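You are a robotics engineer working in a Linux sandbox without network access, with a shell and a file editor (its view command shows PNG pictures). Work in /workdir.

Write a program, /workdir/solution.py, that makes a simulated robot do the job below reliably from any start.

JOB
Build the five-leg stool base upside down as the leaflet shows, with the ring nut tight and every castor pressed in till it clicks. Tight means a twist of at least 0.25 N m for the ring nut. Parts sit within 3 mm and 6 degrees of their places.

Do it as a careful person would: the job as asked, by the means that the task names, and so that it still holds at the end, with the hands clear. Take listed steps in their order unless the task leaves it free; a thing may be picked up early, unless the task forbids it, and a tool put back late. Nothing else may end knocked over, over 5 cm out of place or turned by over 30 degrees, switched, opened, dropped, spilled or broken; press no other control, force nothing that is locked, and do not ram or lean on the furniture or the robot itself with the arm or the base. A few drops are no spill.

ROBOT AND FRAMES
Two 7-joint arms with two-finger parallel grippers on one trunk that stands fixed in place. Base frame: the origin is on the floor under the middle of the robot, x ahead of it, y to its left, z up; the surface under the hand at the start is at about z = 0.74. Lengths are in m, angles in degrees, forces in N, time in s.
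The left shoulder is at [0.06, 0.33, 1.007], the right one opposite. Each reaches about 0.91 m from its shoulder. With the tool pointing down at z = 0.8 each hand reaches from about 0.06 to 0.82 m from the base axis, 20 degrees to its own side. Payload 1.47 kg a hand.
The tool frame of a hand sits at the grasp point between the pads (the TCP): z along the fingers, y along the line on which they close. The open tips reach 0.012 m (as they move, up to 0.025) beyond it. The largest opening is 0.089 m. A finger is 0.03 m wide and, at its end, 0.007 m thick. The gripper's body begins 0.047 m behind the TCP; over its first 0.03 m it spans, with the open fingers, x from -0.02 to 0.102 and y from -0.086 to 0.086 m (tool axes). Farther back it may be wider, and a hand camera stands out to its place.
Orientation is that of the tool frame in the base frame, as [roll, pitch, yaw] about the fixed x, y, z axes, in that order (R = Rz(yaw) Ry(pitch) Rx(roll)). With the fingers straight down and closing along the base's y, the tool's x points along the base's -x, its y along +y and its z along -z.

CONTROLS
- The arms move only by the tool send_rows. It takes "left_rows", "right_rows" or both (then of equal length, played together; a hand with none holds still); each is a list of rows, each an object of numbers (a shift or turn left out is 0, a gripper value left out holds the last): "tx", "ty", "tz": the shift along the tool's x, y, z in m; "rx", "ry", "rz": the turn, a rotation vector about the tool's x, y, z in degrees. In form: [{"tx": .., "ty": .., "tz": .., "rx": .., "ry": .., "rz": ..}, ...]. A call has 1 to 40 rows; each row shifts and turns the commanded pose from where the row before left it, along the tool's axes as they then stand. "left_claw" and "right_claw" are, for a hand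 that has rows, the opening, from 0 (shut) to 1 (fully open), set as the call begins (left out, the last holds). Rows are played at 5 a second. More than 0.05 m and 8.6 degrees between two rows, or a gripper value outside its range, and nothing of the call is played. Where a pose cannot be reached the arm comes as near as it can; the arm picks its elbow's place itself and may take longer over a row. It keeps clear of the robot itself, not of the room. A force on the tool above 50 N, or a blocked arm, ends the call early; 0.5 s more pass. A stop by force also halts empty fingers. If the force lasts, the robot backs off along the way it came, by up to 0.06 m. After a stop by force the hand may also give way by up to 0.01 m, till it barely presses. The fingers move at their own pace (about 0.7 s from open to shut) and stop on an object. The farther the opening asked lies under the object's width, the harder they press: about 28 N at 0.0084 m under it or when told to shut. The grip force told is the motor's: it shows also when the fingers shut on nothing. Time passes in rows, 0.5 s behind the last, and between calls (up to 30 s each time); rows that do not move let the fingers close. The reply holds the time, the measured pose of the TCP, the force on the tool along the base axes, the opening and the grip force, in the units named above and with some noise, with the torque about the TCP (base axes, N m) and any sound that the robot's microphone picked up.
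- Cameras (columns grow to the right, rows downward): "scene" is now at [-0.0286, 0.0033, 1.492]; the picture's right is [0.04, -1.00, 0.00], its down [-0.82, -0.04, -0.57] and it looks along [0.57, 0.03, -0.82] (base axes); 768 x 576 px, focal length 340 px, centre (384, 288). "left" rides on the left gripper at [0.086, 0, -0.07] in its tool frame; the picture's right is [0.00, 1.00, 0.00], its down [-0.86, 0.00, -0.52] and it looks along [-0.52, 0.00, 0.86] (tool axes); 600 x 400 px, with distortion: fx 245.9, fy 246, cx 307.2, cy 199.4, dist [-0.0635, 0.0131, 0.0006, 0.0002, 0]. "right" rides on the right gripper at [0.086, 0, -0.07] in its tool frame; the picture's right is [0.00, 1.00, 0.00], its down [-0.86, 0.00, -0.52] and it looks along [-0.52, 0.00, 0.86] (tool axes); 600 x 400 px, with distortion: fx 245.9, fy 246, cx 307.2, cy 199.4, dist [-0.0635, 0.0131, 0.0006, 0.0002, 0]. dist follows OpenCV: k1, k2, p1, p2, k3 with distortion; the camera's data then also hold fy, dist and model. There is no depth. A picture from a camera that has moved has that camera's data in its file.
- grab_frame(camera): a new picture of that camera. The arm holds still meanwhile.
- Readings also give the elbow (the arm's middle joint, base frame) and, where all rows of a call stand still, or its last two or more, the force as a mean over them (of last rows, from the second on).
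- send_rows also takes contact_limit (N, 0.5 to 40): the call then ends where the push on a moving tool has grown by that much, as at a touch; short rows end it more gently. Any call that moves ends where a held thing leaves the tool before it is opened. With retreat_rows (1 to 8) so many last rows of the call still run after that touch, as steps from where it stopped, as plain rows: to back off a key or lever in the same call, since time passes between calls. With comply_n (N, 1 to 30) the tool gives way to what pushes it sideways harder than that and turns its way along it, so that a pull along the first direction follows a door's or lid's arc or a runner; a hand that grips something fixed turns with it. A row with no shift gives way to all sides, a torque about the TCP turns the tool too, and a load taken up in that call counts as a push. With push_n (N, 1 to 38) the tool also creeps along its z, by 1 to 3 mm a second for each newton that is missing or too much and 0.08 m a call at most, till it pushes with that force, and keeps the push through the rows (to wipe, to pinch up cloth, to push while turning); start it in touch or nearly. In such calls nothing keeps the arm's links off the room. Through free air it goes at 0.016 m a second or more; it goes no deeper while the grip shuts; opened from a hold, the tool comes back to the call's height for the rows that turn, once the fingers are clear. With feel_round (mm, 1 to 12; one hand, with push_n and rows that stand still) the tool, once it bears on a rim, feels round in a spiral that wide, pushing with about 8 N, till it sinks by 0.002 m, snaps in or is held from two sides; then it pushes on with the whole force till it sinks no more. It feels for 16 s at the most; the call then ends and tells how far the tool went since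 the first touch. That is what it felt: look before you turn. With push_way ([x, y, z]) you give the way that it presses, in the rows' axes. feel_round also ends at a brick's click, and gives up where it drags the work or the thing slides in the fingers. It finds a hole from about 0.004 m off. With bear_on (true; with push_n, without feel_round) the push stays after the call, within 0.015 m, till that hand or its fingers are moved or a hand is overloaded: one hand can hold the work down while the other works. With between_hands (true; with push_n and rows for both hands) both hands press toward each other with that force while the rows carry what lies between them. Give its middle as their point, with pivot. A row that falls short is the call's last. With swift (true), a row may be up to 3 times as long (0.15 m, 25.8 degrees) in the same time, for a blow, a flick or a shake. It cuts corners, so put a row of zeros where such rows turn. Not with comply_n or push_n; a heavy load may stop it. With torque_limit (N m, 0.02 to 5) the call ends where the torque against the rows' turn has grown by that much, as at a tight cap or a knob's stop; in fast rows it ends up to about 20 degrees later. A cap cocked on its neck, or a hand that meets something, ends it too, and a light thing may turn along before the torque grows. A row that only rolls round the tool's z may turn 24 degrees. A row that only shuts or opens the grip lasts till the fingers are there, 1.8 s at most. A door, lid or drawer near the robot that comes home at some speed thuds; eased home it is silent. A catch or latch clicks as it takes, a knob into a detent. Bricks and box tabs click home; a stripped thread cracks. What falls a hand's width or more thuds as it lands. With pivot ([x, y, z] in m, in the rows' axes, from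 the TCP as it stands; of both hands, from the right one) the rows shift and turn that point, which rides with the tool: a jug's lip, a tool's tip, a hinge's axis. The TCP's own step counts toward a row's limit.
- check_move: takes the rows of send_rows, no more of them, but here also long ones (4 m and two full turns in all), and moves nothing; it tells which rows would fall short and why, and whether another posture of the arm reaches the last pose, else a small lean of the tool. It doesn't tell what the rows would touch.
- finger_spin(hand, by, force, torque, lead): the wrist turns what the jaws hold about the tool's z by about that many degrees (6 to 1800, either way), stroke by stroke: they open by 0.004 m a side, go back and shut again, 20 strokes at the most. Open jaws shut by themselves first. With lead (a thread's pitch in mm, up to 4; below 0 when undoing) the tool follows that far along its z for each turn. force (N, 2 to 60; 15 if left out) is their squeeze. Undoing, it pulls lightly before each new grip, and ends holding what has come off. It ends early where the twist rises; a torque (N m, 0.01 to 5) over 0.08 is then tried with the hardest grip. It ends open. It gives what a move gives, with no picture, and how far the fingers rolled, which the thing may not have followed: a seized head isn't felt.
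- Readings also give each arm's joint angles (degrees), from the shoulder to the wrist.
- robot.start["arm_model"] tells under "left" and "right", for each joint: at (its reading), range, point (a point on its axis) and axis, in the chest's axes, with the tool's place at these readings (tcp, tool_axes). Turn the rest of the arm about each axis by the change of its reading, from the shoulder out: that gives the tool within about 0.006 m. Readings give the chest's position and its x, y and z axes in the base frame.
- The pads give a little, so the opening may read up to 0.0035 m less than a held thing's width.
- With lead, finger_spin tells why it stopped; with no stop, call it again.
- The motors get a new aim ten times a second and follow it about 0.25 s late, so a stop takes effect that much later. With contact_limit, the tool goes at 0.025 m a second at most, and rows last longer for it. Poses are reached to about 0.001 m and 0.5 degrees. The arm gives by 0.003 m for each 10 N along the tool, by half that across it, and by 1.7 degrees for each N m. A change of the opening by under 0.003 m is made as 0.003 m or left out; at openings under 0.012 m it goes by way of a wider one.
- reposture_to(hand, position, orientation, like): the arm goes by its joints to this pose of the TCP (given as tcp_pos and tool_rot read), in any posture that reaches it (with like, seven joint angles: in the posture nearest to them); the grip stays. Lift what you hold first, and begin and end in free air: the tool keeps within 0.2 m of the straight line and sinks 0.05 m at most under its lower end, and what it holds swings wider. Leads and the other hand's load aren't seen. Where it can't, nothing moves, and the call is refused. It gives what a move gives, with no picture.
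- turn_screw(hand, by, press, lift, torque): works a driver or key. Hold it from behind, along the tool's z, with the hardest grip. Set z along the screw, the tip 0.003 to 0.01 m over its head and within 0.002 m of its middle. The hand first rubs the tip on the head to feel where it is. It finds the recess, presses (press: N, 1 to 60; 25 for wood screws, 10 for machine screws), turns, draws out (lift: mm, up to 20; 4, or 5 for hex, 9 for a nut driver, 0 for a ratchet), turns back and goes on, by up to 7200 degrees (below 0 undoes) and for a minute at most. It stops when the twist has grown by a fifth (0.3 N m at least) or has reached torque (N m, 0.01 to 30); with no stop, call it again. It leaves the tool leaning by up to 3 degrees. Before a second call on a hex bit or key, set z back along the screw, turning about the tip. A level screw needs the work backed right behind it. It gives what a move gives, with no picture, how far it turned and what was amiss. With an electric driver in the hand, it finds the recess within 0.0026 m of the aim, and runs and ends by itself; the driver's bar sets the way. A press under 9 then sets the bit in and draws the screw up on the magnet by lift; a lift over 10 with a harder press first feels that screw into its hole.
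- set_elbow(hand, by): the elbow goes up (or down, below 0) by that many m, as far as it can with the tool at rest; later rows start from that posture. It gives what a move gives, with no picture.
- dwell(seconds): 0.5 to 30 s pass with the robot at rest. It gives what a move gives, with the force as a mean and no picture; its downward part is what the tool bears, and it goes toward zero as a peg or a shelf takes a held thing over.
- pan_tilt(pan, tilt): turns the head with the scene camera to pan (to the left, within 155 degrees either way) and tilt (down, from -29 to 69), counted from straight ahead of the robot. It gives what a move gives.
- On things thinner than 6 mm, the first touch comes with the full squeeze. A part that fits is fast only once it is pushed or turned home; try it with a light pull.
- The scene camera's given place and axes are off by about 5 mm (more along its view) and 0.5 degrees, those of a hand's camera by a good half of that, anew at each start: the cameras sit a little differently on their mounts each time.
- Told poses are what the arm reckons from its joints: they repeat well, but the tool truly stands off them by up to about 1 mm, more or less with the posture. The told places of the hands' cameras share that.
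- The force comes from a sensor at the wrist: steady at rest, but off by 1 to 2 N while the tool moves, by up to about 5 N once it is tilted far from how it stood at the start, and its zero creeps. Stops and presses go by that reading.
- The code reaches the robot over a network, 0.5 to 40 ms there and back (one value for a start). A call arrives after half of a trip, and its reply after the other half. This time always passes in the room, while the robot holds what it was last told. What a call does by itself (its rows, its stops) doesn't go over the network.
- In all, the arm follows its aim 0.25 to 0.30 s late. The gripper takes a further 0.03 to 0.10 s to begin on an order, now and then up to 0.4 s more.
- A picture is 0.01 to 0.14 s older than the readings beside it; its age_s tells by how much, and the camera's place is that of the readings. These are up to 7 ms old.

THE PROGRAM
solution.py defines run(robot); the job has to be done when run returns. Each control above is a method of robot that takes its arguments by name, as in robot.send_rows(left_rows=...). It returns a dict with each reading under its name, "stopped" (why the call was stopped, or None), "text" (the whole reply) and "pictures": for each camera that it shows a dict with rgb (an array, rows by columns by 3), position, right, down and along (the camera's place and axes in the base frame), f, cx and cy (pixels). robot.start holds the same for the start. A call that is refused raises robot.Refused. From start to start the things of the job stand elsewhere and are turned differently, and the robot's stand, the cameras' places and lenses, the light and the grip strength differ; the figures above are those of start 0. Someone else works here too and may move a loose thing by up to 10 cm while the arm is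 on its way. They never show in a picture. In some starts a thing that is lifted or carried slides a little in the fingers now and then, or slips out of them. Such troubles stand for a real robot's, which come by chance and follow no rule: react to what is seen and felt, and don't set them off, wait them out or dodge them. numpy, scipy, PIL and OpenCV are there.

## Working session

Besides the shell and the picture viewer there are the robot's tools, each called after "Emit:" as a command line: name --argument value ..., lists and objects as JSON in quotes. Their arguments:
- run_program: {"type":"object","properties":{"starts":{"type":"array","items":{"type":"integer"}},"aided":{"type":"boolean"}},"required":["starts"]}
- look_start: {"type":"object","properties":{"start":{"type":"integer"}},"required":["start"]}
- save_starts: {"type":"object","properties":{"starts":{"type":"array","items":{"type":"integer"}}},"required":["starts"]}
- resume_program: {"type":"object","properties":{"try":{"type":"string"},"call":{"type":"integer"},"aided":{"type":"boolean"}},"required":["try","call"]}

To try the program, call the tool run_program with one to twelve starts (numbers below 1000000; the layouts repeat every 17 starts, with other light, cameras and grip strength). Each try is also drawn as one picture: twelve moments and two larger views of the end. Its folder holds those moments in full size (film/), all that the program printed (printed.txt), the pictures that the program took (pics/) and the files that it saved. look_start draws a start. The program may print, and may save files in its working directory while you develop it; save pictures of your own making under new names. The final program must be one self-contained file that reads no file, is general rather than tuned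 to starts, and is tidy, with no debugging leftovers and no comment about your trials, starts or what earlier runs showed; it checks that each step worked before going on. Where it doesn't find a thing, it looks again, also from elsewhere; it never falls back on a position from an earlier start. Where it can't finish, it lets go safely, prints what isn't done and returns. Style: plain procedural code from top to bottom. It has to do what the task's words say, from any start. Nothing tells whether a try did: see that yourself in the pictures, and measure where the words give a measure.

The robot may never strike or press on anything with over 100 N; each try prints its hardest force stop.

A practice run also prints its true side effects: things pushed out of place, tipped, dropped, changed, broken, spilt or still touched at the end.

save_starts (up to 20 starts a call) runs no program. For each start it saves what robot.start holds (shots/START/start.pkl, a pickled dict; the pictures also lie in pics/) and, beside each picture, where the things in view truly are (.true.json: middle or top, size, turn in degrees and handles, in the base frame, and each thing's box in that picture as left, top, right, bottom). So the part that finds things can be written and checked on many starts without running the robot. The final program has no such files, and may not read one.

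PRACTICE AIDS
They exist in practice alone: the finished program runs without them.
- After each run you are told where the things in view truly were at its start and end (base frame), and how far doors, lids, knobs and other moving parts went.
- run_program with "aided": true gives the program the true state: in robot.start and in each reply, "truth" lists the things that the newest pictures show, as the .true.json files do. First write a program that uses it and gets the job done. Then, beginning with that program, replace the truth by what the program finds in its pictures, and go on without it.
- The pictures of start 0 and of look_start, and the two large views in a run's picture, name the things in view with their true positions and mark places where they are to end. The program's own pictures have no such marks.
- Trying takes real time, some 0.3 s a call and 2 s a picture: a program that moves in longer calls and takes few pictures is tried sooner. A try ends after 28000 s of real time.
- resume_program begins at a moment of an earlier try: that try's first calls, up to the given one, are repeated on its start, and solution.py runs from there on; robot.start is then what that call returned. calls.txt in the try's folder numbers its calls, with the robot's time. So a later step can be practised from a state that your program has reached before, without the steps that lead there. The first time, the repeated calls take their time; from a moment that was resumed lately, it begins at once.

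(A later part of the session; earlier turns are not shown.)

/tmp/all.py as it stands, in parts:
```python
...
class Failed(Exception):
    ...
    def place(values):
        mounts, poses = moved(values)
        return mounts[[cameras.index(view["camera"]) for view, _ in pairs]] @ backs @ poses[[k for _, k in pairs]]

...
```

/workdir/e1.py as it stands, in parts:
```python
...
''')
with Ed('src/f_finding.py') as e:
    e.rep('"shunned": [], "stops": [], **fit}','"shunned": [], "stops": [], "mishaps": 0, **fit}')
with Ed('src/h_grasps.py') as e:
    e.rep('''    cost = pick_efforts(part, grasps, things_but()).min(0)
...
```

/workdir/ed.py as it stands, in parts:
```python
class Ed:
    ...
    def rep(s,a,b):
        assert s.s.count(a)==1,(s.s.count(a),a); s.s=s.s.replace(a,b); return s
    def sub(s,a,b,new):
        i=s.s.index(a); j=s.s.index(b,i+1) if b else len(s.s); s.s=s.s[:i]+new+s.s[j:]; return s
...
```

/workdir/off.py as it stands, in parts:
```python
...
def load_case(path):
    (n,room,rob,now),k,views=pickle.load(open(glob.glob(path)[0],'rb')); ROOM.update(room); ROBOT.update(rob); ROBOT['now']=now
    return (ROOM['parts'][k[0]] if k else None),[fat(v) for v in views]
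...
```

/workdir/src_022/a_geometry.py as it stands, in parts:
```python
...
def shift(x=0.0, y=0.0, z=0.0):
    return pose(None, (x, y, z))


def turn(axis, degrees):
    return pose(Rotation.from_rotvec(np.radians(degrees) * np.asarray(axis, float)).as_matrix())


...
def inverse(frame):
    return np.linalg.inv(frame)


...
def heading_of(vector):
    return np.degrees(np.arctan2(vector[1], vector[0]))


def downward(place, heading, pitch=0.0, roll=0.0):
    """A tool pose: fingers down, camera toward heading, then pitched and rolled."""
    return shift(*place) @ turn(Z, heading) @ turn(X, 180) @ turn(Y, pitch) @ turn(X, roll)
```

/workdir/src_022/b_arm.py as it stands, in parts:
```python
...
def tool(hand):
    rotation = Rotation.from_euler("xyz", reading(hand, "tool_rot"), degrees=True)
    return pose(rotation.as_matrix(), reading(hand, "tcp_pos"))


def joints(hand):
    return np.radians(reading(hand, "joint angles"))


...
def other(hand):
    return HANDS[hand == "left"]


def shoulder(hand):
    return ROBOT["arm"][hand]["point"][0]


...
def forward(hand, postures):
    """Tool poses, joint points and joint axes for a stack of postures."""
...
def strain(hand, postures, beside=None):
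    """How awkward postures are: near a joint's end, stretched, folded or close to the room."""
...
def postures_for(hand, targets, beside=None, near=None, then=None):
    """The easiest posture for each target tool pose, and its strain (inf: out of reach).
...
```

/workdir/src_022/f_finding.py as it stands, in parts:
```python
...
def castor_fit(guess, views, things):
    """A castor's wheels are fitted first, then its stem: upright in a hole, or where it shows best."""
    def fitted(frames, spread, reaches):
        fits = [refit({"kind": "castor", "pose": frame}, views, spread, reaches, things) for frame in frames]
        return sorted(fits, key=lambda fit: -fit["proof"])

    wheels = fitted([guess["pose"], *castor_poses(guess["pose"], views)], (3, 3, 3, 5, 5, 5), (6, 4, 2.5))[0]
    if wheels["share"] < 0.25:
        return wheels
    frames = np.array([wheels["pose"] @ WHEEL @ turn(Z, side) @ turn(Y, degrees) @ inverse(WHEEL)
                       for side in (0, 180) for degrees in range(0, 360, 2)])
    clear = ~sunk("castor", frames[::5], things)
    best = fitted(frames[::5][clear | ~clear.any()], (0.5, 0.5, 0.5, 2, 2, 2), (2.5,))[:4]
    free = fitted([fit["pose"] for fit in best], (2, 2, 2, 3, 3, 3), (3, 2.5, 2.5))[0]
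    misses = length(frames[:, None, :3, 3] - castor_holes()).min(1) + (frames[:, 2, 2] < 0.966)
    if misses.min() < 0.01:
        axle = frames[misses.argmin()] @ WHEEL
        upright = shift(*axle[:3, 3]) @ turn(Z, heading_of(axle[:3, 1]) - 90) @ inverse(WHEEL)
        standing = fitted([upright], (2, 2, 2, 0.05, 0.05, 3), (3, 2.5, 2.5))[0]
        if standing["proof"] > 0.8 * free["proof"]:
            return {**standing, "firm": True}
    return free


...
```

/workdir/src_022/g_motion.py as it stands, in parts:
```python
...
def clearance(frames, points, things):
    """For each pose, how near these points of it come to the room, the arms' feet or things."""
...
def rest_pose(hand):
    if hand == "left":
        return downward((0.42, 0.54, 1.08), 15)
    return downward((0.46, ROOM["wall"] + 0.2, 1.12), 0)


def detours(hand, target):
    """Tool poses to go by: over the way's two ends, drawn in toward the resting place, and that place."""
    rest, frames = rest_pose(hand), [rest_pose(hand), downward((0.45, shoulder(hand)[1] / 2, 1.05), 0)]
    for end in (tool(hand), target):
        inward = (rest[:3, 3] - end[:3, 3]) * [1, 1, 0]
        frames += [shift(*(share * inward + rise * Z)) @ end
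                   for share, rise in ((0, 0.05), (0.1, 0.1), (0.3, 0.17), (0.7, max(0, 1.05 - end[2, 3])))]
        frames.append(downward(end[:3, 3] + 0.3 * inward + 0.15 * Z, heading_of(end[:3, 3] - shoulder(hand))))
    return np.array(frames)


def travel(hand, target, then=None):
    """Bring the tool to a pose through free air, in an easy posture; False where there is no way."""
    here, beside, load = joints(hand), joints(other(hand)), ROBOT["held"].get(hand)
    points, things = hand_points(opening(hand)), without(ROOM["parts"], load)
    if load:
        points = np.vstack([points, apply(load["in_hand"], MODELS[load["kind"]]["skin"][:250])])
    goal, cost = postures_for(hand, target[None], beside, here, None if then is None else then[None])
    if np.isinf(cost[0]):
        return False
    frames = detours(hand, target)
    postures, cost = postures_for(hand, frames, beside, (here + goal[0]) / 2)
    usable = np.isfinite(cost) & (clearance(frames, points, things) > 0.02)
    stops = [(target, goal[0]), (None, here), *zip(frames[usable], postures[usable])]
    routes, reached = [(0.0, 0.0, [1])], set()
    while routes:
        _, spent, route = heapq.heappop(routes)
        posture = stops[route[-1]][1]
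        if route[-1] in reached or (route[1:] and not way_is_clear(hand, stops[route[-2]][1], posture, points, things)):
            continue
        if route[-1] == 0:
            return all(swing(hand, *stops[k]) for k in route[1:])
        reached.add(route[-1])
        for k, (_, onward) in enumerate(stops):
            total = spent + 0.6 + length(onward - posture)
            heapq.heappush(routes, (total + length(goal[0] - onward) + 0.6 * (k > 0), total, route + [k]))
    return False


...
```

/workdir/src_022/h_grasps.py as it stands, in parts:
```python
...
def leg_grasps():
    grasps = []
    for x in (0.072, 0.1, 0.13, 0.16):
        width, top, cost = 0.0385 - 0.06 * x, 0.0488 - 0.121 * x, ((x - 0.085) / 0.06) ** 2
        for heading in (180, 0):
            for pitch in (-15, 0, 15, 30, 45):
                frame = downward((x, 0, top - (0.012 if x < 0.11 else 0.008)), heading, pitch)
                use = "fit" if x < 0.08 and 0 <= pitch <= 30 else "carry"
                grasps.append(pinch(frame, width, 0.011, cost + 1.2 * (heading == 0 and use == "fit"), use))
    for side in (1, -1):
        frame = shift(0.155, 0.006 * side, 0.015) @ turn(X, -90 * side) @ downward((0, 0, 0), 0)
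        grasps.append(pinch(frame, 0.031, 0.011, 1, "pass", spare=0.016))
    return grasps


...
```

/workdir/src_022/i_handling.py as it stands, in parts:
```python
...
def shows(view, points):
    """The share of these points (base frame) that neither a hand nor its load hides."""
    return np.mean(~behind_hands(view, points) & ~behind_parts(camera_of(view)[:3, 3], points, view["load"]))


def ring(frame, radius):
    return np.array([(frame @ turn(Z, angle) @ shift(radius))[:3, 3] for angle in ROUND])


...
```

```bash
cd /workdir; cat t25.py; cat t24.py; cat t20.py; cat off.py; cat mock.py; cat lg.sh
```

```text
exec(open('t20.py').read().split("if __name__")[0])
for p in sys.argv[1:]:
    load_ck(p)
    leg=next_part('leg'); G=[g for g in GRASPS['leg'] if g['use']=='fit']
    print(p,six(leg['pose']),'hub',six(parts_of('hub')[0]['pose']))
    print(' picks',pick_efforts(leg,G,things_but(leg)).round(1).tolist())
    for s in free_slots(): print(' slot %.0f'%heading_of(pose_of(s)[:3,0]),place_efforts([s],G,things_but(leg))[0][:,0].round(1).tolist())
exec(open('t20.py').read().split("if __name__")[0])
part,views=load_case('runs/022_start68/c0685hunt.pkl')
print('wall',ROOM['wall'],'front',ROOM['front'],np.degrees(joints('right')).round(),six(tool('right')))
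note_found(part,full_fit(part,views,things_but(part))); print(six(part['pose']))
part['mishaps']=0
hand,g,stops=plan(part,castor_goals(part,leg_for(part)))
T=part['pose']@g['pose']; print(hand,g['use'],six(T),g['open'])
here,beside=joints(hand),joints('left')
print(postures_for(hand,(T@shift(z=-.075))[None],beside,here,T[None]))
print(postures_for(hand,T[None],ROBOT['rest']['left'],then=(shift(z=.07)@T)[None]))
print(postures_for(hand,(T@shift(z=-.075))[None],beside,here))
_w=way_is_clear
def way_is_clear(hand,start,end,points,things):
    r=_w(hand,start,end,points,things)
    postures=np.linspace(start,end,12); tools=forward(hand,postures)[0]
    print(r,np.degrees(start).round(),np.degrees(end).round(),'arm',r1(arm_gap(hand,postures,joints('left')))[::2],'hand',r1(clearance(tools,points,things))[::2]); return r
def swing(h,T,q): print('swing',np.degrees(q).round()); return True
print(opening('right'),strain('right',here[None]))
for w in (opening('right'),.082,.07):
    ROBOT['now']['right_gripper_width']=w; print(w,travel('right',T@shift(z=-.075),T))
exec(open('off.py').read())
def load_ck(path):
    n,room,rob,now=pickle.load(open(glob.glob(path)[0],'rb')); ROOM.update(room); ROBOT.update(rob); ROBOT['now']=now
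def castor_goals(castor,leg):
    seat = place_at(CASTOR_SEAT, leg)
    return [seat] + [place_at(CASTOR_SEAT @ turn(Z, angle), seat["base"], STOP_COST + cost, ("fit", "carry"))
                      for angle, cost in zip(SWIVELS, swivel_efforts(castor, seat).min((0, 2))) if np.isfinite(cost)]
if __name__=='__main__':
    load_ck('runs/021_start59/ck_0684*')
    print('front',ROOM['front'],'wall',ROOM['wall'],'hub',six(parts_of('hub')[0]['pose']))
    for l in parts_of('leg'): print('socket',r1((l['pose']@SOCKET)[:3,3]))
    for c in parts_of('castor'):
        print(r1(middle_of(c)),r1(c['pose'][2,:3],1),'ease',ease_of(c))
        if c['stops']:
            t=time.time(); ex=fetching_grasps(c); print(len(ex),time.time()-t)
            pe=pick_efforts(c,ex,things_but(c)) if ex else None
            for k,g in enumerate(ex): print('  ',six(g['pose']),g['width'],round(g['cost'],1),pe[:,k])
            st=stopovers(c); print(len(st))
            gives,takes=place_efforts(st,GRASPS['castor']+ex,things_but(c))
            print('gives extra',np.isfinite(gives[:,:,len(GRASPS['castor']):]).any((0,2)).sum(), 'takes',np.isfinite(takes).any((0,2)).sum())
            for k,s in enumerate(st):
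                if np.isfinite(gives[:,k,len(GRASPS['castor']):]).any(): print(r1(s['seat'][:3,3]),r1(s['seat'][2,:3],1),gives[:,k,len(GRASPS['castor']):].min(),takes[:,k,:len(GRASPS['castor'])].min())
import pickle, glob, sys, time, re, traceback
for f in sorted(glob.glob('/workdir/src/[a-z]_*.py')): exec(compile(open(f).read(),f,'exec'))
def r1(x,k=1000): return np.round(np.asarray(x)*k,1).tolist()
def six(T): return r1(T[:3,3])+r1(Rotation.from_matrix(T[:3,:3]).as_rotvec(degrees=True),1)
def dsix(A,B): return r1(B[:3,3]-A[:3,3])+r1(Rotation.from_matrix(B[:3,:3]@A[:3,:3].T).as_rotvec(degrees=True),1)
def fat(v):
    v.setdefault('load',[])
    smooth=cv2.GaussianBlur(v['rgb'].astype(np.float32),(0,0),0.7); v['slopes']=[np.rint(cv2.Sobel(smooth,cv2.CV_32F,dx,1-dx,scale=2)).astype(np.int16) for dx in (1,0)]; return v
def load_case(path):
    (n,room,rob,now),k,views=pickle.load(open(glob.glob(path)[0],'rb')); ROOM.update(room); ROBOT.update(rob); ROBOT['now']=now
    return (ROOM['parts'][k[0]] if k else None),[fat(v) for v in views]
TRUTH={}
for l in open('/workdir/v/truth.txt'):
    if l.startswith('start'): cur=TRUTH.setdefault(int(l.split()[1]),[])
    else:
        m=re.match(r'\s+\w+ (\w+) (\[.*?\]) (\[.*?\]) (\S+) (\S+)',l); cur.append((m[1],np.array(eval(m[2])),float(m[4]),float(m[5])))
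def box_middle(p): s=MODELS[p['kind']]['skin']; return apply(p['pose'],(s.max(0)+s.min(0))[None]/2)[0]
def gam(rgb,g=0.7): return (255*(rgb[:,:,::-1]/255.)**g).astype(np.uint8)
def grid(ims,cols,out):
    h=max(i.shape[0] for i in ims); w=max(i.shape[1] for i in ims); M=np.zeros((h*((len(ims)+cols-1)//cols),w*cols,3),np.uint8)
    for k,i in enumerate(ims): M[k//cols*h:k//cols*h+i.shape[0],k%cols*w:k%cols*w+i.shape[1]]=i
    cv2.imwrite(out,M)
def overlay(view,parts,c=None,size=None,px=500,others=(),text=''):
    cam=camera_of(view)
    if c is None: s=px/600; M=np.array([[s,0,0],[0,s,0]]); sh=(px,int(view['rgb'].shape[0]*s))
    else:
        l=apply(inverse(cam),np.array(c)[None])[0]; uv=pixels(view,l); s=px/(size*view['focus'][0]/l[2]); M=np.array([[s,0,px/2-s*uv[0]],[0,s,px/2-s*uv[1]]]); sh=(px,px)
    im=cv2.warpAffine(gam(view['rgb']),M,sh,flags=cv2.INTER_CUBIC)
    for k,part in enumerate(parts):
        T=inverse(cam)@part['pose']; pts,_=seen_edges(view,part['kind'],T,[*others,*without(parts,part)])
        for u in pixels(view,apply(T,pts))@M[:,:2].T+M[:,2]: cv2.circle(im,(int(u[0]*8),int(u[1]*8)),7,((0,0,255),(0,255,0),(255,0,0))[min(k,2)],-1,cv2.LINE_AA,3)
    cv2.putText(im,text,(3,14),0,.5,(0,255,255)); return im
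import pickle, glob, sys, time, traceback
for f in sorted(glob.glob('/workdir/src/[a-z]_*.py')): exec(compile(open(f).read(),f,'exec'))
class Mock:
    class Refused(Exception): pass
    def __init__(s,st): s.start=dict(st); s.now={k:v for k,v in st.items() if k!='pictures'}; s.now.update(text='',stopped=None); s.n=0; s.expect=0; s.swings=0; s.rad=0
    def put(s,h,T,q):
        s.now=dict(s.now); s.now[h+'_tcp_pos']=T[:3,3].tolist(); s.now[h+'_tool_rot']=Rotation.from_matrix(T[:3,:3]).as_euler('xyz',degrees=True).tolist(); s.now[h+'_joint angles']=np.degrees(q).tolist()
    def reposture_to(s,hand,position,orientation,like):
        s.swings+=1; s.rad+=np.abs(np.radians(like)-joints(hand)).max()
        s.put(hand,pose(Rotation.from_euler('xyz',orientation,degrees=True).as_matrix(),position),np.radians(like)); s.now.update(text='',stopped=None); return s.now
    def send_rows(s,**a):
        h='left' if 'left_rows' in a else 'right'; T=tool(h); q=joints(h)[None]; s.n+=1
        for r in a[h+'_rows']:
            if r:
                T=T@nudge([r.get(k,0) for k in('tx','ty','tz')]+[np.radians(r.get(k,0)) for k in('rx','ry','rz')]); q,ok=settle_joints(h,T[None],q)
                if not ok[0]: print('   !! rows out of reach',h,T[:3,3].round(3)); break
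        s.put(h,T,q[0]); s.now.update(text='heard: snap',stopped=None)
        if h+'_claw' in a: s.now[h+'_gripper_width']=a[h+'_claw']*FULL_OPENING or s.expect
        return s.now
ROBOT['mount']={c:np.eye(4) for c in HANDS}
def look(c): return {'camera':c,'told':tool(c)@CAMERA_ON_TOOL,'hands':{h:(tool(h),opening(h),joints(h)) for h in HANDS},'load':[{'kind':p['kind'],'pose':tool(h)@p['in_hand']} for h,p in ROBOT['held'].items() if h==c]}
_la=look_around
def look_around(*a): v=_la(*a); say('AROUND%d'%len(v),True); return v
see=lambda p,v:True
def see_held(h,v): p=ROBOT['held'][h]; p['pose']=tool(h)@p['in_hand']; return True
height_over_seat=lambda *a:0.0
def hunt(p): pt=np.append(middle_of(p)[:2],.77); look_around(nearer_hand(pt),pt,.22,4)
_grip=grip
def grip(h,p,g):
    ROBOT['link'].expect=g['width']; T=p['pose']@g['pose']; r=_grip(h,p,g)
    say(f"{h[0].upper()}{g['use']}{p['pose'][:2,3].round(2)}c{g['cost']:.1f} l{angle_between(T[:3,2],-Z):.0f}"+' NOWAY'*(not r),g['use']!='fit' or not r); return r
_hover=hover
def hover(h,pl):
    T=tool_over(h,pl,0); r=_hover(h,pl); say(f"->{(pl['base'] or {}).get('kind',pl['giver'] or 'table')}{pose_of(pl)[:2,3].round(2)}l{angle_between(T[:3,2],-Z):.0f} c{pl['cost']:.1f}"+' NOWAY'*(not r),not r or pl['cost']>0); return r
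def lower(h,pl,b):
    glide(h,tool_over(h,pl,0))
_play=play
def play(h,rows,*a,**k):
    if 'pivot' in k:
        P=shift(*k['pivot']); D=P@nudge([0,0,0]+[np.radians(rows[0][n]) for n in('rx','ry','rz')])@inverse(P); rows=rows_between(np.eye(4),D,1)*(len(rows)-1); say('swivel %.0f'%(turn_between(np.eye(4),D)*len(rows)))
    return _play(h,rows,*a,**k)
SAID=[]
def say(t,odd=False): SAID.append((t,odd))
_st=steady
def steady(*a): ROBOT['link'].expect=.03; r=_st(*a); ROBOT['link'].expect=.055; return r
def twist_up(h): return True
_sn=screw_nut
def screw_nut(nut):
    global play
    keep=play; play=lambda h,rows,*a,**k: 'torque_limit' in k or keep(h,rows,*a,**k)
    try: _sn(nut)
    finally: play=keep
def straighten_legs(hub):
    for leg in parts_of('leg'): h=steady([leg],1,HANDS); back_off(h,.05); say(h[0])
for s in map(int,sys.argv[1:]):
    room,parts=pickle.load(open(f'v/found{s}.pkl','rb')); ROOM.update(room); ROOM['parts']=parts; ROOM['wall']+=.003; [p.update(stops=[],mishaps=0) for p in parts]
    st=pickle.load(open(f'shots/{s}/start.pkl','rb')); R=Mock(st); ROBOT.update(link=R,now=R.now,held={},rest={}); learn_arms(st)
    print('=====',s); t0=time.process_time()
    travel('left',rest_pose('left')); park('right'); park('left')
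    for step,kind in steps():
        t=time.process_time(); SAID.clear(); err=None
        try: step(next_part(kind))
        except Exception: err=traceback.format_exc(limit=-3)
        if err or any(o for _,o in SAID) or time.process_time()-t>8: print(' ',step.__name__,' '.join(x for x,_ in SAID).replace('0.','.').replace('  ',' '),'cpu %.0f'%(time.process_time()-t),flush=True)
        if err:
            pickle.dump((ROOM,{k:v for k,v in ROBOT.items() if k!='link'}),open(f'v/mockfail{s}.pkl','wb'))
            print('   !!',*[l.strip()[:110] for l in err.split('\n') if 'line' in l or 'Error' in l or 'Failed:' in l][-3:],sep=' | ')
            if step is not straighten_legs: break
    print('  total cpu',round(time.process_time()-t0),'rows',R.n,'swings',R.swings,'rad',round(R.rad),flush=True)
#!/bin/bash
# lg.sh run from to
awk -v a=${2:-0} -v b=${3:-99999} '{n=substr($1,2)+0; if($1 !~ /^\[/ || (n>=a && n<=b)) print}' runs/$1/dev.txt | sed -e "s/stopped in row \([0-9]*\) ([a-z]* hand): the force on the tool changed by as much.*/STOP\1/" -e "s/stopped in row \([0-9]*\) ([a-z]* hand): the torque grew.*/TSTOP\1/" -e "s/'//g" -e 's/contact_limit/cl/; s/comply_n/cn/; s/-0\.0\([],]\)/0\1/g; s/\.0\([],]\)/\1/g; s/, / /g; s/   */  /g' | sed -E "s/np.float64\(([^)]*)\)/\1/g; s/^\[([0-9]+) t[0-9]+\] */\1 /; s/ real [0-9]+ cpu [0-9]+//; s/([ \[-])0\./\1./g" | cut -c1-${4:-200}
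```

```bash
cd /workdir; export OMP_NUM_THREADS=1; time python t25.py runs/022_start79/ck_0179fit_leg.pkl runs/022_start76/ck_0257fit_leg.pkl
```

```text
runs/022_start79/ck_0179fit_leg.pkl [257.3, 301.7, 740.0, -0.0, -0.0, 3.0] hub [480.1, 20.5, 740.0, 0.0, 0.0, 29.9]
 picks [[1.6, 2.6, inf, 2.6, inf, inf], [4.3, inf, inf, 5.5, 6.4, inf]]
 slot -42 [[1.3, 2.0, inf, 0.0, 0.1, 1.1], [0.0, 0.1, 0.5, 0.0, 0.1, 0.5]]
runs/022_start76/ck_0257fit_leg.pkl [800.3, 313.9, 752.0, -0.0, -0.0, 117.3] hub [568.1, 0.3, 740.1, 0.0, 0.0, 36.1]
 picks [[0.6, 0.2, 0.6, 1.8, inf, inf], [inf, inf, inf, inf, inf, inf]]
 slot -36 [[3.6, inf, inf, 0.7, 0.1, 0.9], [0.0, 0.1, inf, 0.0, 0.1, 0.5]]
real	0m3.489s
user	0m2.385s
sys	0m0.287s
```

```bash
cd /workdir; cat ed.py; cat st1.py; grep -h "left the tool" runs/02[0-2]*/dev.txt | cut -c1-260 | head -20; export OMP_NUM_THREADS=1; python t24.py 2>&1 | cut -c1-230 | tail -32
```

```text
class Ed:
    def __init__(s,p): s.p='/workdir/'+p; s.s=open(s.p).read()
    def rep(s,a,b):
        assert s.s.count(a)==1,(s.s.count(a),a); s.s=s.s.replace(a,b); return s
    def sub(s,a,b,new):
        i=s.s.index(a); j=s.s.index(b,i+1) if b else len(s.s); s.s=s.s[:i]+new+s.s[j:]; return s
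    def __enter__(s): return s
    def __exit__(s,t,*a):
        if t is None: open(s.p,'w').write(s.s)
import re,glob,numpy as np,sys
rows=[]
for f in sorted(glob.glob('runs/02[12]_start*/dev.txt')):
    for l in open(f):
        m=re.match(r'\[(\d+) t\d+\]\s+held (\w+) \[(.*?)\] (\S+) (\[.*?\]) w (\S+)',l)
        if m: rows.append((f.split('/')[1],int(m[1]),m[2],float(m[3]),float(m[4]),eval(m[5])))
for kind in ('hub','leg','plate','nut','insert','castor'):
    R=[r for r in rows if r[2]==kind]; s=np.array([r[3] for r in R])
    print(kind,len(R),'share pct',np.percentile(s,[2,10,25,50,90]).round(2))
    for r in R:
        d=np.array(r[5])
        if np.linalg.norm(d[:3])>(5 if kind!='leg' else 7) or np.linalg.norm(d[3:])>5 or r[3]<0.36: print('    ',r[0],r[1],r[3],r[4],r[5])
[192 t284]        left {} F [-0.4, -0.9, 4.2] w 0.0 z 822.0 Tz 0.0 stopped in row 4 (left hand): the held thing left the tool; the commanded pose is now the measured one
[193 t285]        left {} F [0.0, 0.0, 0.2] w 0.0 z 857.1 Tz 0.0 stopped in row 3 (left hand): the held thing left the tool; the commanded pose is now the measured one
[587 t903]       reposture_to right {} F [-0.2, 0.6, -0.5] w 0.0 z 926.6 Tz -0.03 heard: thud | stopped (right hand): the held thing left the tool; the commanded pose is now the measured one
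[219 t318]        left {} F [-0.7, 0.0, -0.5] w 0.0 z 822.7 Tz 0.0 stopped in row 5 (left hand): the held thing left the tool; the commanded pose is now the measured one
[523 t824]        right {} F [-0.2, -0.2, 0.5] w 37.1 z 889.0 Tz -0.01 stopped in row 3 (right hand): the held thing left the tool; the commanded pose is now the measured one
[76 t127]        left {} F [0.8, -0.2, 0.0] w 0.0 z 888.1 Tz 0.0 stopped in row 3 (left hand): the held thing left the tool; the commanded pose is now the measured one
[98 t160]        right {} F [-0.2, 0.1, 0.3] w 0.0 z 888.6 Tz -0.01 stopped in row 3 (right hand): the held thing left the tool; the commanded pose is now the measured one
[77 t134]        left {} F [-0.3, 0.1, -0.1] w 0.0 z 846.7 Tz 0.0 stopped in row 5 (left hand): the held thing left the tool; the commanded pose is now the measured one
[78 t135]        left {} F [-0.1, 0.3, 0.0] w 0.0 z 862.7 Tz -0.01 stopped in row 1 (left hand): the held thing left the tool; the commanded pose is now the measured one
[158 t249]        left {} F [0.0, 0.1, -0.4] w 0.0 z 823.6 Tz -0.01 stopped in row 5 (left hand): the held thing left the tool; the commanded pose is now the measured one
False [ -11.  -32.  -38.  169. -144.    7.  121.] [-18. -16.   0. 129.  -0.  67.   6.] arm [35.0, -21.5, -66.1, -86.8, -70.4, -5.5] hand [11.7, -52.1, -100.1, -109.6, -78.5, -10.4]
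False [ -11.  -32.  -38.  169. -144.    7.  121.] [  -6.   -6.    0.  117.  -21.   84. -104.] arm [35.0, -2.0, -29.2, -32.0, -4.7, 55.5] hand [11.7, -62.7, -114.4, -121.6, -81.6, 19.1]
False [ -11.  -32.  -38.  169. -144.    7.  121.] [-19. -63.   0. 170. -17.  29.  23.] arm [35.0, 37.7, 38.2, 40.4, 47.9, 63.5] hand [11.7, 11.3, 11.2, 14.5, 22.0, 22.0]
False [ -11.  -32.  -38.  169. -144.    7.  121.] [-22. -27.   0. 135.  -0.  72.   9.] arm [35.0, -22.7, -69.7, -92.5, -77.2, -13.1] hand [11.7, -53.2, -102.2, -111.2, -85.8, -17.5]
False [ -11.  -32.  -38.  169. -144.    7.  121.] [  1.  -4.   0. 108. -19.  93. -99.] arm [35.0, -7.3, -33.6, -26.3, 18.5, 97.9] hand [11.7, -69.4, -118.4, -115.9, -60.5, 22.0]
False [ -11.  -32.  -38.  169. -144.    7.  121.] [ -5. -14.   0. 106.  -0.  88.  -5.] arm [35.0, -34.6, -78.3, -84.0, -34.6, 85.5] hand [11.7, -75.1, -125.3, -120.1, -55.2, 22.0]
False [ -11.  -32.  -38.  169. -144.    7.  121.] [ 23. -11.   0. 115.  -0.  76.  23.] arm [35.0, 3.7, 3.9, 43.1, 85.8, 98.4] hand [11.7, -29.1, -35.8, 9.0, 22.0, 22.0]
0.0619 False
False [ -11.  -32.  -38.  169. -144.    7.  121.] [-14.   5.   0. 133. -27.  56. -98.] arm [35.0, 21.9, 2.7, -6.4, 3.3, 34.2] hand [5.1, -39.4, -74.0, -83.2, -59.9, 6.6]
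False [ -11.  -32.  -38.  169. -144.    7.  121.] [ -13.   -0.    0.  130.  -25.   64. -102.] arm [35.0, 15.7, -6.2, -16.3, -4.7, 31.0] hand [5.1, -45.8, -86.7, -97.5, -72.5, 0.9]
False [ -11.  -32.  -38.  169. -144.    7.  121.] [ -10.   -4.    0.  126.  -23.   72. -103.] arm [35.0, 9.0, -14.5, -23.2, -6.3, 38.4] hand [5.1, -53.4, -98.6, -108.4, -78.3, 6.1]
False [ -11.  -32.  -38.  169. -144.    7.  121.] [ -5. -51.   0. 161. -34.  32.  48.] arm [35.0, 39.6, 47.2, 59.9, 79.7, 108.7] hand [5.1, 6.2, 13.0, 22.0, 22.0, 22.0]
False [ -11.  -32.  -38.  169. -144.    7.  121.] [-18. -16.   0. 129.  -0.  67.   6.] arm [35.0, -21.5, -66.1, -86.8, -70.4, -5.5] hand [5.1, -56.3, -102.3, -111.5, -78.5, -17.7]
False [ -11.  -32.  -38.  169. -144.    7.  121.] [  -6.   -6.    0.  117.  -21.   84. -104.] arm [35.0, -2.0, -29.2, -32.0, -4.7, 55.5] hand [5.1, -67.0, -115.7, -121.9, -82.1, 20.3]
False [ -11.  -32.  -38.  169. -144.    7.  121.] [-19. -63.   0. 170. -17.  29.  23.] arm [35.0, 37.7, 38.2, 40.4, 47.9, 63.5] hand [5.1, 5.3, 5.9, 9.4, 18.0, 22.0]
False [ -11.  -32.  -38.  169. -144.    7.  121.] [-22. -27.   0. 135.  -0.  72.   9.] arm [35.0, -22.7, -69.7, -92.5, -77.2, -13.1] hand [5.1, -57.2, -104.0, -112.4, -85.8, -17.5]
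False [ -11.  -32.  -38.  169. -144.    7.  121.] [  1.  -4.   0. 108. -19.  93. -99.] arm [35.0, -7.3, -33.6, -26.3, 18.5, 97.9] hand [5.1, -73.4, -119.3, -115.8, -61.2, 22.0]
False [ -11.  -32.  -38.  169. -144.    7.  121.] [ -5. -14.   0. 106.  -0.  88.  -5.] arm [35.0, -34.6, -78.3, -84.0, -34.6, 85.5] hand [5.1, -78.7, -126.4, -121.1, -59.0, 22.0]
False [ -11.  -32.  -38.  169. -144.    7.  121.] [ 23. -11.   0. 115.  -0.  76.  23.] arm [35.0, 3.7, 3.9, 43.1, 85.8, 98.4] hand [5.1, -33.8, -39.2, 5.5, 22.0, 22.0]
0.082 False
False [ -11.  -32.  -38.  169. -144.    7.  121.] [-14.   5.   0. 133. -27.  56. -98.] arm [35.0, 21.9, 2.7, -6.4, 3.3, 34.2] hand [8.9, -36.4, -72.2, -82.4, -59.8, 5.4]
False [ -11.  -32.  -38.  169. -144.    7.  121.] [ -13.   -0.    0.  130.  -25.   64. -102.] arm [35.0, 15.7, -6.2, -16.3, -4.7, 31.0] hand [8.9, -43.0, -85.3, -97.0, -72.4, -0.2]
False [ -11.  -32.  -38.  169. -144.    7.  121.] [ -10.   -4.    0.  126.  -23.   72. -103.] arm [35.0, 9.0, -14.5, -23.2, -6.3, 38.4] hand [8.9, -50.8, -97.5, -108.1, -78.2, 5.1]
False [ -11.  -32.  -38.  169. -144.    7.  121.] [ -5. -51.   0. 161. -34.  32.  48.] arm [35.0, 39.6, 47.2, 59.9, 79.7, 108.7] hand [8.9, 9.7, 16.2, 22.0, 22.0, 22.0]
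False [ -11.  -32.  -38.  169. -144.    7.  121.] [-18. -16.   0. 129.  -0.  67.   6.] arm [35.0, -21.5, -66.1, -86.8, -70.4, -5.5] hand [8.9, -54.0, -101.2, -110.6, -78.5, -13.4]
False [ -11.  -32.  -38.  169. -144.    7.  121.] [  -6.   -6.    0.  117.  -21.   84. -104.] arm [35.0, -2.0, -29.2, -32.0, -4.7, 55.5] hand [8.9, -64.6, -115.2, -122.0, -82.0, 19.5]
False [ -11.  -32.  -38.  169. -144.    7.  121.] [-19. -63.   0. 170. -17.  29.  23.] arm [35.0, 37.7, 38.2, 40.4, 47.9, 63.5] hand [8.9, 8.7, 8.9, 12.3, 21.1, 22.0]
False [ -11.  -32.  -38.  169. -144.    7.  121.] [-22. -27.   0. 135.  -0.  72.   9.] arm [35.0, -22.7, -69.7, -92.5, -77.2, -13.1] hand [8.9, -55.0, -103.2, -111.9, -85.8, -17.5]
False [ -11.  -32.  -38.  169. -144.    7.  121.] [  1.  -4.   0. 108. -19.  93. -99.] arm [35.0, -7.3, -33.6, -26.3, 18.5, 97.9] hand [8.9, -71.2, -119.0, -116.1, -61.1, 22.0]
False [ -11.  -32.  -38.  169. -144.    7.  121.] [ -5. -14.   0. 106.  -0.  88.  -5.] arm [35.0, -34.6, -78.3, -84.0, -34.6, 85.5] hand [8.9, -76.8, -126.0, -120.8, -56.9, 22.0]
False [ -11.  -32.  -38.  169. -144.    7.  121.] [ 23. -11.   0. 115.  -0.  76.  23.] arm [35.0, 3.7, 3.9, 43.1, 85.8, 98.4] hand [8.9, -31.2, -37.4, 7.4, 22.0, 22.0]
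0.07 False
```

```bash
cd /workdir; cat > p1.py <<'EOF'
from ed import Ed
with Ed('src/g_motion.py') as e:
    e.sub('def detours(hand, target):','def travel(','''def detours(hand, target, goal):
    """Tool poses and postures to go by: the way's two ends, raised and drawn in, and the resting place."""
    rest, frames = rest_pose(hand), [rest_pose(hand), downward((0.45, shoulder(hand)[1] / 2, 1.05), 0)]
    for end in (tool(hand), target):
        inward = (rest[:3, 3] - end[:3, 3]) * [1, 1, 0]
        frames += [shift(*(share * inward + rise * Z)) @ end
                   for share, rise in ((0, 0.05), (0.1, 0.1), (0.3, 0.17), (0.7, max(0, 1.05 - end[2, 3])))]
        frames.append(downward(end[:3, 3] + 0.3 * inward + 0.15 * Z, heading_of(end[:3, 3] - shoulder(hand))))
    postures, cost = postures_for(hand, np.array(frames), joints(other(hand)), (joints(hand) + goal) / 2)
    swung = [end + np.radians([inward, -15, 0, 0, 0, 0, 0]) for end in (joints(hand), goal) for inward in (0, 20, 40)]
    postures = np.vstack([postures[np.isfinite(cost)], swung])
    postures = postures[np.isfinite(strain(hand, postures, joints(other(hand))))]
    return forward(hand, postures)[0], postures


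''')
    e.rep('''    frames = detours(hand, target)
    postures, cost = postures_for(hand, frames, beside, (here + goal[0]) / 2)
    usable = np.isfinite(cost) & (clearance(frames, points, things) > 0.02)
''','''    frames, postures = detours(hand, target, goal[0])
    usable = clearance(frames, points, things) > 0.02
''')
with Ed('src/h_grasps.py') as e:
    e.rep('cost + 1.2 * (heading == 0 and use == "fit")','cost + 5 * (heading == 0 and use == "fit")')
with Ed('src/f_finding.py') as e:
    e.rep('turn(Z, heading_of(axle[:3, 1]) - 90) @ inverse(WHEEL)','turn(Z, heading_of(axle[:3, 1]) - 90) @ turn(Y, 3) @ inverse(WHEEL)')
EOF
python p1.py; export OMP_NUM_THREADS=1; python t24.py 2>&1 | cut -c1-230 | grep -v ^False; grep -n "firm" src/*.py | cut -c1-170
```

```text
wall -0.5629999999999998 front 0.2300000000000001 [ -11.  -32.  -38.  169. -144.    7.  121.] [340.1, -494.1, 864.0, 150.9, -40.8, 62.6]
[360.2, -565.7, 783.1, -130.4, -59.3, -67.3]
right fetch [400.7, -517.6, 775.9, -110.0, -136.7, 38.6] 0.082
(array([[-0.23736413,  0.08887973,  0.        ,  2.3237508 , -0.4706436 ,
         0.98305195, -1.70925194]]), array([1.5787356]))
(array([[-0.33110855,  0.22060973,  0.        ,  2.39604216, -0.59326188,
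         0.77934242, -1.63690642]]), array([0.81484793]))
(array([[-0.23736413,  0.08887973,  0.        ,  2.3237508 , -0.4706436 ,
         0.98305195, -1.70925194]]), array([0.80043785]))
0.0619 [3.70121754]
True [ -11.  -32.  -38.  169. -144.    7.  121.] [   9.  -47.  -38.  169. -144.    7.  121.] arm [35.0, 42.2, 49.7, 48.0, 42.8, 36.8] hand [11.7, 22.0, 22.0, 22.0, 22.0, 22.0]
True [   9.  -47.  -38.  169. -144.    7.  121.] [  6. -10.   0. 133. -27.  56. -98.] arm [33.5, 46.6, 63.5, 77.1, 87.3, 98.0] hand [22.0, 22.0, 22.0, 22.0, 22.0, 22.0]
True [  6. -10.   0. 133. -27.  56. -98.] [-14.   5.   0. 133. -27.  56. -98.] arm [103.6, 103.8, 102.5, 99.8, 95.6, 70.4] hand [22.0, 22.0, 22.0, 22.0, 22.0, 22.0]
swing [   9.  -47.  -38.  169. -144.    7.  121.]
swing [  6. -10.   0. 133. -27.  56. -98.]
swing [-14.   5.   0. 133. -27.  56. -98.]
0.0619 True
True [ -11.  -32.  -38.  169. -144.    7.  121.] [   9.  -47.  -38.  169. -144.    7.  121.] arm [35.0, 42.2, 49.7, 48.0, 42.8, 36.8] hand [5.1, 19.5, 22.0, 22.0, 22.0, 22.0]
True [   9.  -47.  -38.  169. -144.    7.  121.] [  6. -10.   0. 133. -27.  56. -98.] arm [33.5, 46.6, 63.5, 77.1, 87.3, 98.0] hand [22.0, 22.0, 22.0, 22.0, 22.0, 22.0]
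True [  6. -10.   0. 133. -27.  56. -98.] [-14.   5.   0. 133. -27.  56. -98.] arm [103.6, 103.8, 102.5, 99.8, 95.6, 70.4] hand [22.0, 22.0, 22.0, 22.0, 22.0, 22.0]
swing [   9.  -47.  -38.  169. -144.    7.  121.]
swing [  6. -10.   0. 133. -27.  56. -98.]
swing [-14.   5.   0. 133. -27.  56. -98.]
0.082 True
True [ -11.  -32.  -38.  169. -144.    7.  121.] [   9.  -47.  -38.  169. -144.    7.  121.] arm [35.0, 42.2, 49.7, 48.0, 42.8, 36.8] hand [8.9, 22.0, 22.0, 22.0, 22.0, 22.0]
True [   9.  -47.  -38.  169. -144.    7.  121.] [  6. -10.   0. 133. -27.  56. -98.] arm [33.5, 46.6, 63.5, 77.1, 87.3, 98.0] hand [22.0, 22.0, 22.0, 22.0, 22.0, 22.0]
True [  6. -10.   0. 133. -27.  56. -98.] [-14.   5.   0. 133. -27.  56. -98.] arm [103.6, 103.8, 102.5, 99.8, 95.6, 70.4] hand [22.0, 22.0, 22.0, 22.0, 22.0, 22.0]
swing [   9.  -47.  -38.  169. -144.    7.  121.]
swing [  6. -10.   0. 133. -27.  56. -98.]
swing [-14.   5.   0. 133. -27.  56. -98.]
0.07 True
src/f_finding.py:290:            return {**standing, "firm": True}
src/f_finding.py:298:        return {**refit(guess, views, (8, 8, 0.1, 0.05, 0.05, 3), (10, 6, 4, 3, 2.5), things), "firm": True}
src/f_finding.py:305:                return {**trial, "firm": True}
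src/f_finding.py:344:            found.append({"firm": False, "state": "loose", "base": None, "shunned": [], "stops": [], "mishaps": 0, **fit})
src/g_motion.py:197:    part["firm"] = fit.get("firm", False)
src/i_handling.py:13:    if part["firm"]:
src/i_handling.py:109:    part.update(grasp=grasp, gripped=in_hand, in_hand=in_hand, shunned=[], firm=False)
src/i_handling.py:231:    part.update(pose=pose_of(place), firm=part["kind"] != "castor" and pose_of(place)[2, 2] > 0.999)
src/i_handling.py:233:    if not (part["firm"] and see(part, [look(hand)])):
src/j_job.py:181:    part.update(pose=pose_of(place), base=place["base"], seat=place["seat"], state="built", firm=True)
src/j_job.py:311:    castor.update(pose=pose_of(seat) @ shift(z=0.0015) @ turn(Z, angle), firm=True)
src/j_job.py:337:    if not castor["firm"] and not castor["stops"]:
```

```bash
cd /workdir; cat t22.py | head -40; cat > t26.py <<'EOF'
exec(open('off.py').read())
# visibility of the stem in all held castor cases, against grasp
rows=[]
for p in sorted(glob.glob('runs/022_start*/c*held.pkl')):
    part,views=load_case(p)
    if part['kind']!='castor' or part['grasp']['use']=='fetch': continue
    v=views[0]; h=v['camera']; frame=tool(h)
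    vis=shows(v, ring(frame @ part["gripped"] @ shift(z=0.008), 0.0075))
    k=[i for i,g in enumerate(GRASPS['castor']) if np.allclose(g['pose'],part['grasp']['pose'])][0]
    rows.append((k,round(vis,2),p.split('/')[1][9:]))
import collections
lab=[]
for heading in (180,0):
    for pitch in range(-135,136,15):
        lab.append((heading,pitch))
        if abs(pitch)<=105: lab.append((heading+90,pitch))
d=collections.defaultdict(list)
for k,vis,s in rows: d[lab[k]].append(vis)
for k in sorted(d): print(k,len(d[k]),sorted(set(map(float,d[k]))))
EOF
export OMP_NUM_THREADS=1; python t26.py
```

```text
exec(open('off.py').read())
runs=sys.argv[1:]
for run in runs:
  last=None
  for f in sorted(glob.glob(f'runs/{run}/c*held.pkl')):
    (n,room,rob,now),k,views=pickle.load(open(f,'rb'))
    part=room['parts'][k[0]]
    if part['kind']!='castor' or part['grasp']['use']=='fetch' or (last and n-last<6): 
        last=n if part['kind']=='castor' else None; continue
    last=n
    part,views=load_case(f); view=views[0]; hand=view['camera']; frame=tool(hand)
    g=part['grasp']['pose']; vis=shows(view, ring(frame @ part["in_hand"] @ shift(z=0.008), 0.0075))
    out=[]
    c=(part['gripped']@WHEEL)[:3,3]
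    for pitch in (-30,-20,-10,-5,0,5,10,20,30):
        guess={'kind':'castor','pose':frame@shift(*c)@turn(Y,pitch)@shift(*-c)@part['gripped']}
        fit=refit(guess,[{**view,'load':[]}],(1.2,1,1.5,.5,.4,.5),CLOSE_UP,axes=frame[:3,:3]); out.append(fit)
    print(run[-2:],n,'g',r1(g[:3,2],1)[::2],r1(g[0,0],1),'vis %.1f'%vis,' '.join('%2.0f'%(100*x['share']) for x in out),'|',' '.join('%3.0f'%x['proof'] for x in out),flush=True)
(0, -45) 14 [0.75, 0.79]
(0, 0) 34 [0.0]
(0, 15) 18 [0.0]
(0, 30) 6 [0.0]
(0, 45) 1 [0.0]
(90, -90) 1 [0.71]
(90, -45) 16 [0.71, 0.75]
(180, -30) 17 [0.71, 0.75, 0.79]
(180, -15) 29 [0.67, 0.71, 0.75]
(180, 0) 17 [0.17, 0.33, 0.38, 0.54, 0.58, 0.62]
(180, 15) 2 [0.0, 0.38]
(270, -45) 2 [0.71, 0.75]
(270, 90) 1 [0.04]
```

```bash
cd /workdir; cat > t27.py <<'EOF'
exec(open('off.py').read())
part,views=load_case('runs/022_start77/c*held.pkl')
v=views[0]; h=v['camera']; frame=tool(h)
lab=[]
for heading in (180,0):
    for pitch in range(-135,136,15):
        lab.append((heading,pitch))
        if abs(pitch)<=105: lab.append((heading+90,pitch))
for l,g in sorted(zip(lab,GRASPS['castor']),key=lambda x:x[0]):
    if abs(l[1])>75: continue
    T=frame@inverse(g['pose'])
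    w={**v,'load':[{'kind':'castor','pose':T}],'hands':{**v['hands'],h:(frame,g['width'],v['hands'][h][2])}}
    seat=shift()@T@shift(z=-0.06)
    print(l,g['use'],'%.2f'%g['cost'],'stem %.2f'%shows(w,ring(T@shift(z=.008),.0075)),'socket %.2f'%shows(w,ring(seat@shift(z=.024),.0116)))
EOF
export OMP_NUM_THREADS=1; python t27.py; grep -h "grip .* castor" runs/022_start77/dev.txt | cut -c1-150
```

```text
(0, -75) carry 1.50 stem 0.75 socket 1.00
(0, -60) carry 1.50 stem 0.75 socket 1.00
(0, -45) carry 1.25 stem 0.75 socket 1.00
(0, -30) fit 1.00 stem 0.75 socket 1.00
(0, -15) fit 0.75 stem 0.00 socket 1.00
(0, 0) fit 0.50 stem 0.00 socket 0.79
(0, 15) fit 0.75 stem 0.00 socket 0.21
(0, 30) fit 1.00 stem 0.00 socket 0.00
(0, 45) carry 1.25 stem 0.00 socket 0.00
(0, 60) carry 1.50 stem 0.00 socket 0.33
(0, 75) carry 1.50 stem 0.21 socket 0.71
(90, -75) carry 1.00 stem 0.75 socket 1.00
(90, -60) carry 1.00 stem 0.75 socket 1.00
(90, -45) carry 1.00 stem 0.75 socket 1.00
(90, -30) carry 1.00 stem 0.75 socket 1.00
(90, -15) carry 1.00 stem 0.67 socket 1.00
(90, 0) carry 1.00 stem 0.29 socket 1.00
(90, 15) carry 1.00 stem 0.00 socket 0.50
(90, 30) carry 1.00 stem 0.00 socket 0.00
(90, 45) carry 1.00 stem 0.00 socket 0.00
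(90, 60) carry 1.00 stem 0.00 socket 0.00
(90, 75) carry 1.00 stem 0.00 socket 0.42
(180, -75) carry 1.00 stem 0.71 socket 1.00
(180, -60) carry 1.00 stem 0.75 socket 1.00
(180, -45) carry 0.75 stem 0.75 socket 1.00
(180, -30) fit 0.50 stem 0.75 socket 1.00
(180, -15) fit 0.25 stem 0.75 socket 1.00
(180, 0) fit 0.00 stem 0.58 socket 1.00
(180, 15) fit 0.25 stem 0.38 socket 0.79
(180, 30) fit 0.50 stem 0.00 socket 0.50
(180, 45) carry 0.75 stem 0.00 socket 0.00
(180, 60) carry 1.00 stem 0.00 socket 0.00
(180, 75) carry 1.00 stem 0.00 socket 0.04
(270, -75) carry 1.00 stem 0.75 socket 1.00
(270, -60) carry 1.00 stem 0.75 socket 1.00
(270, -45) carry 1.00 stem 0.75 socket 1.00
(270, -30) carry 1.00 stem 0.75 socket 1.00
(270, -15) carry 1.00 stem 0.62 socket 1.00
(270, 0) carry 1.00 stem 0.33 socket 1.00
(270, 15) carry 1.00 stem 0.00 socket 0.50
(270, 30) carry 1.00 stem 0.00 socket 0.00
(270, 45) carry 1.00 stem 0.00 socket 0.00
(270, 60) carry 1.00 stem 0.00 socket 0.00
(270, 75) carry 1.00 stem 0.00 socket 0.42
[471 t730]   grip right castor [440.2, -429.9, 753.5] [-0.0, 0.0, 1.0] fit cost 1.0 lean 30 w 48
[520 t799]   grip right castor [530.2, -472.9, 752.6] [-0.2, 0.0, 1.0] fit cost 0.5 lean 10 w 48
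[550 t839]   grip right castor [357.3, -429.6, 753.2] [0.0, 0.0, 1.0] fit cost 0.0 lean 0 w 48
[574 t878]   grip right castor [273.1, -428.3, 753.0] [-0.0, -0.0, 1.0] fit cost 0.2 lean 15 w 48
```

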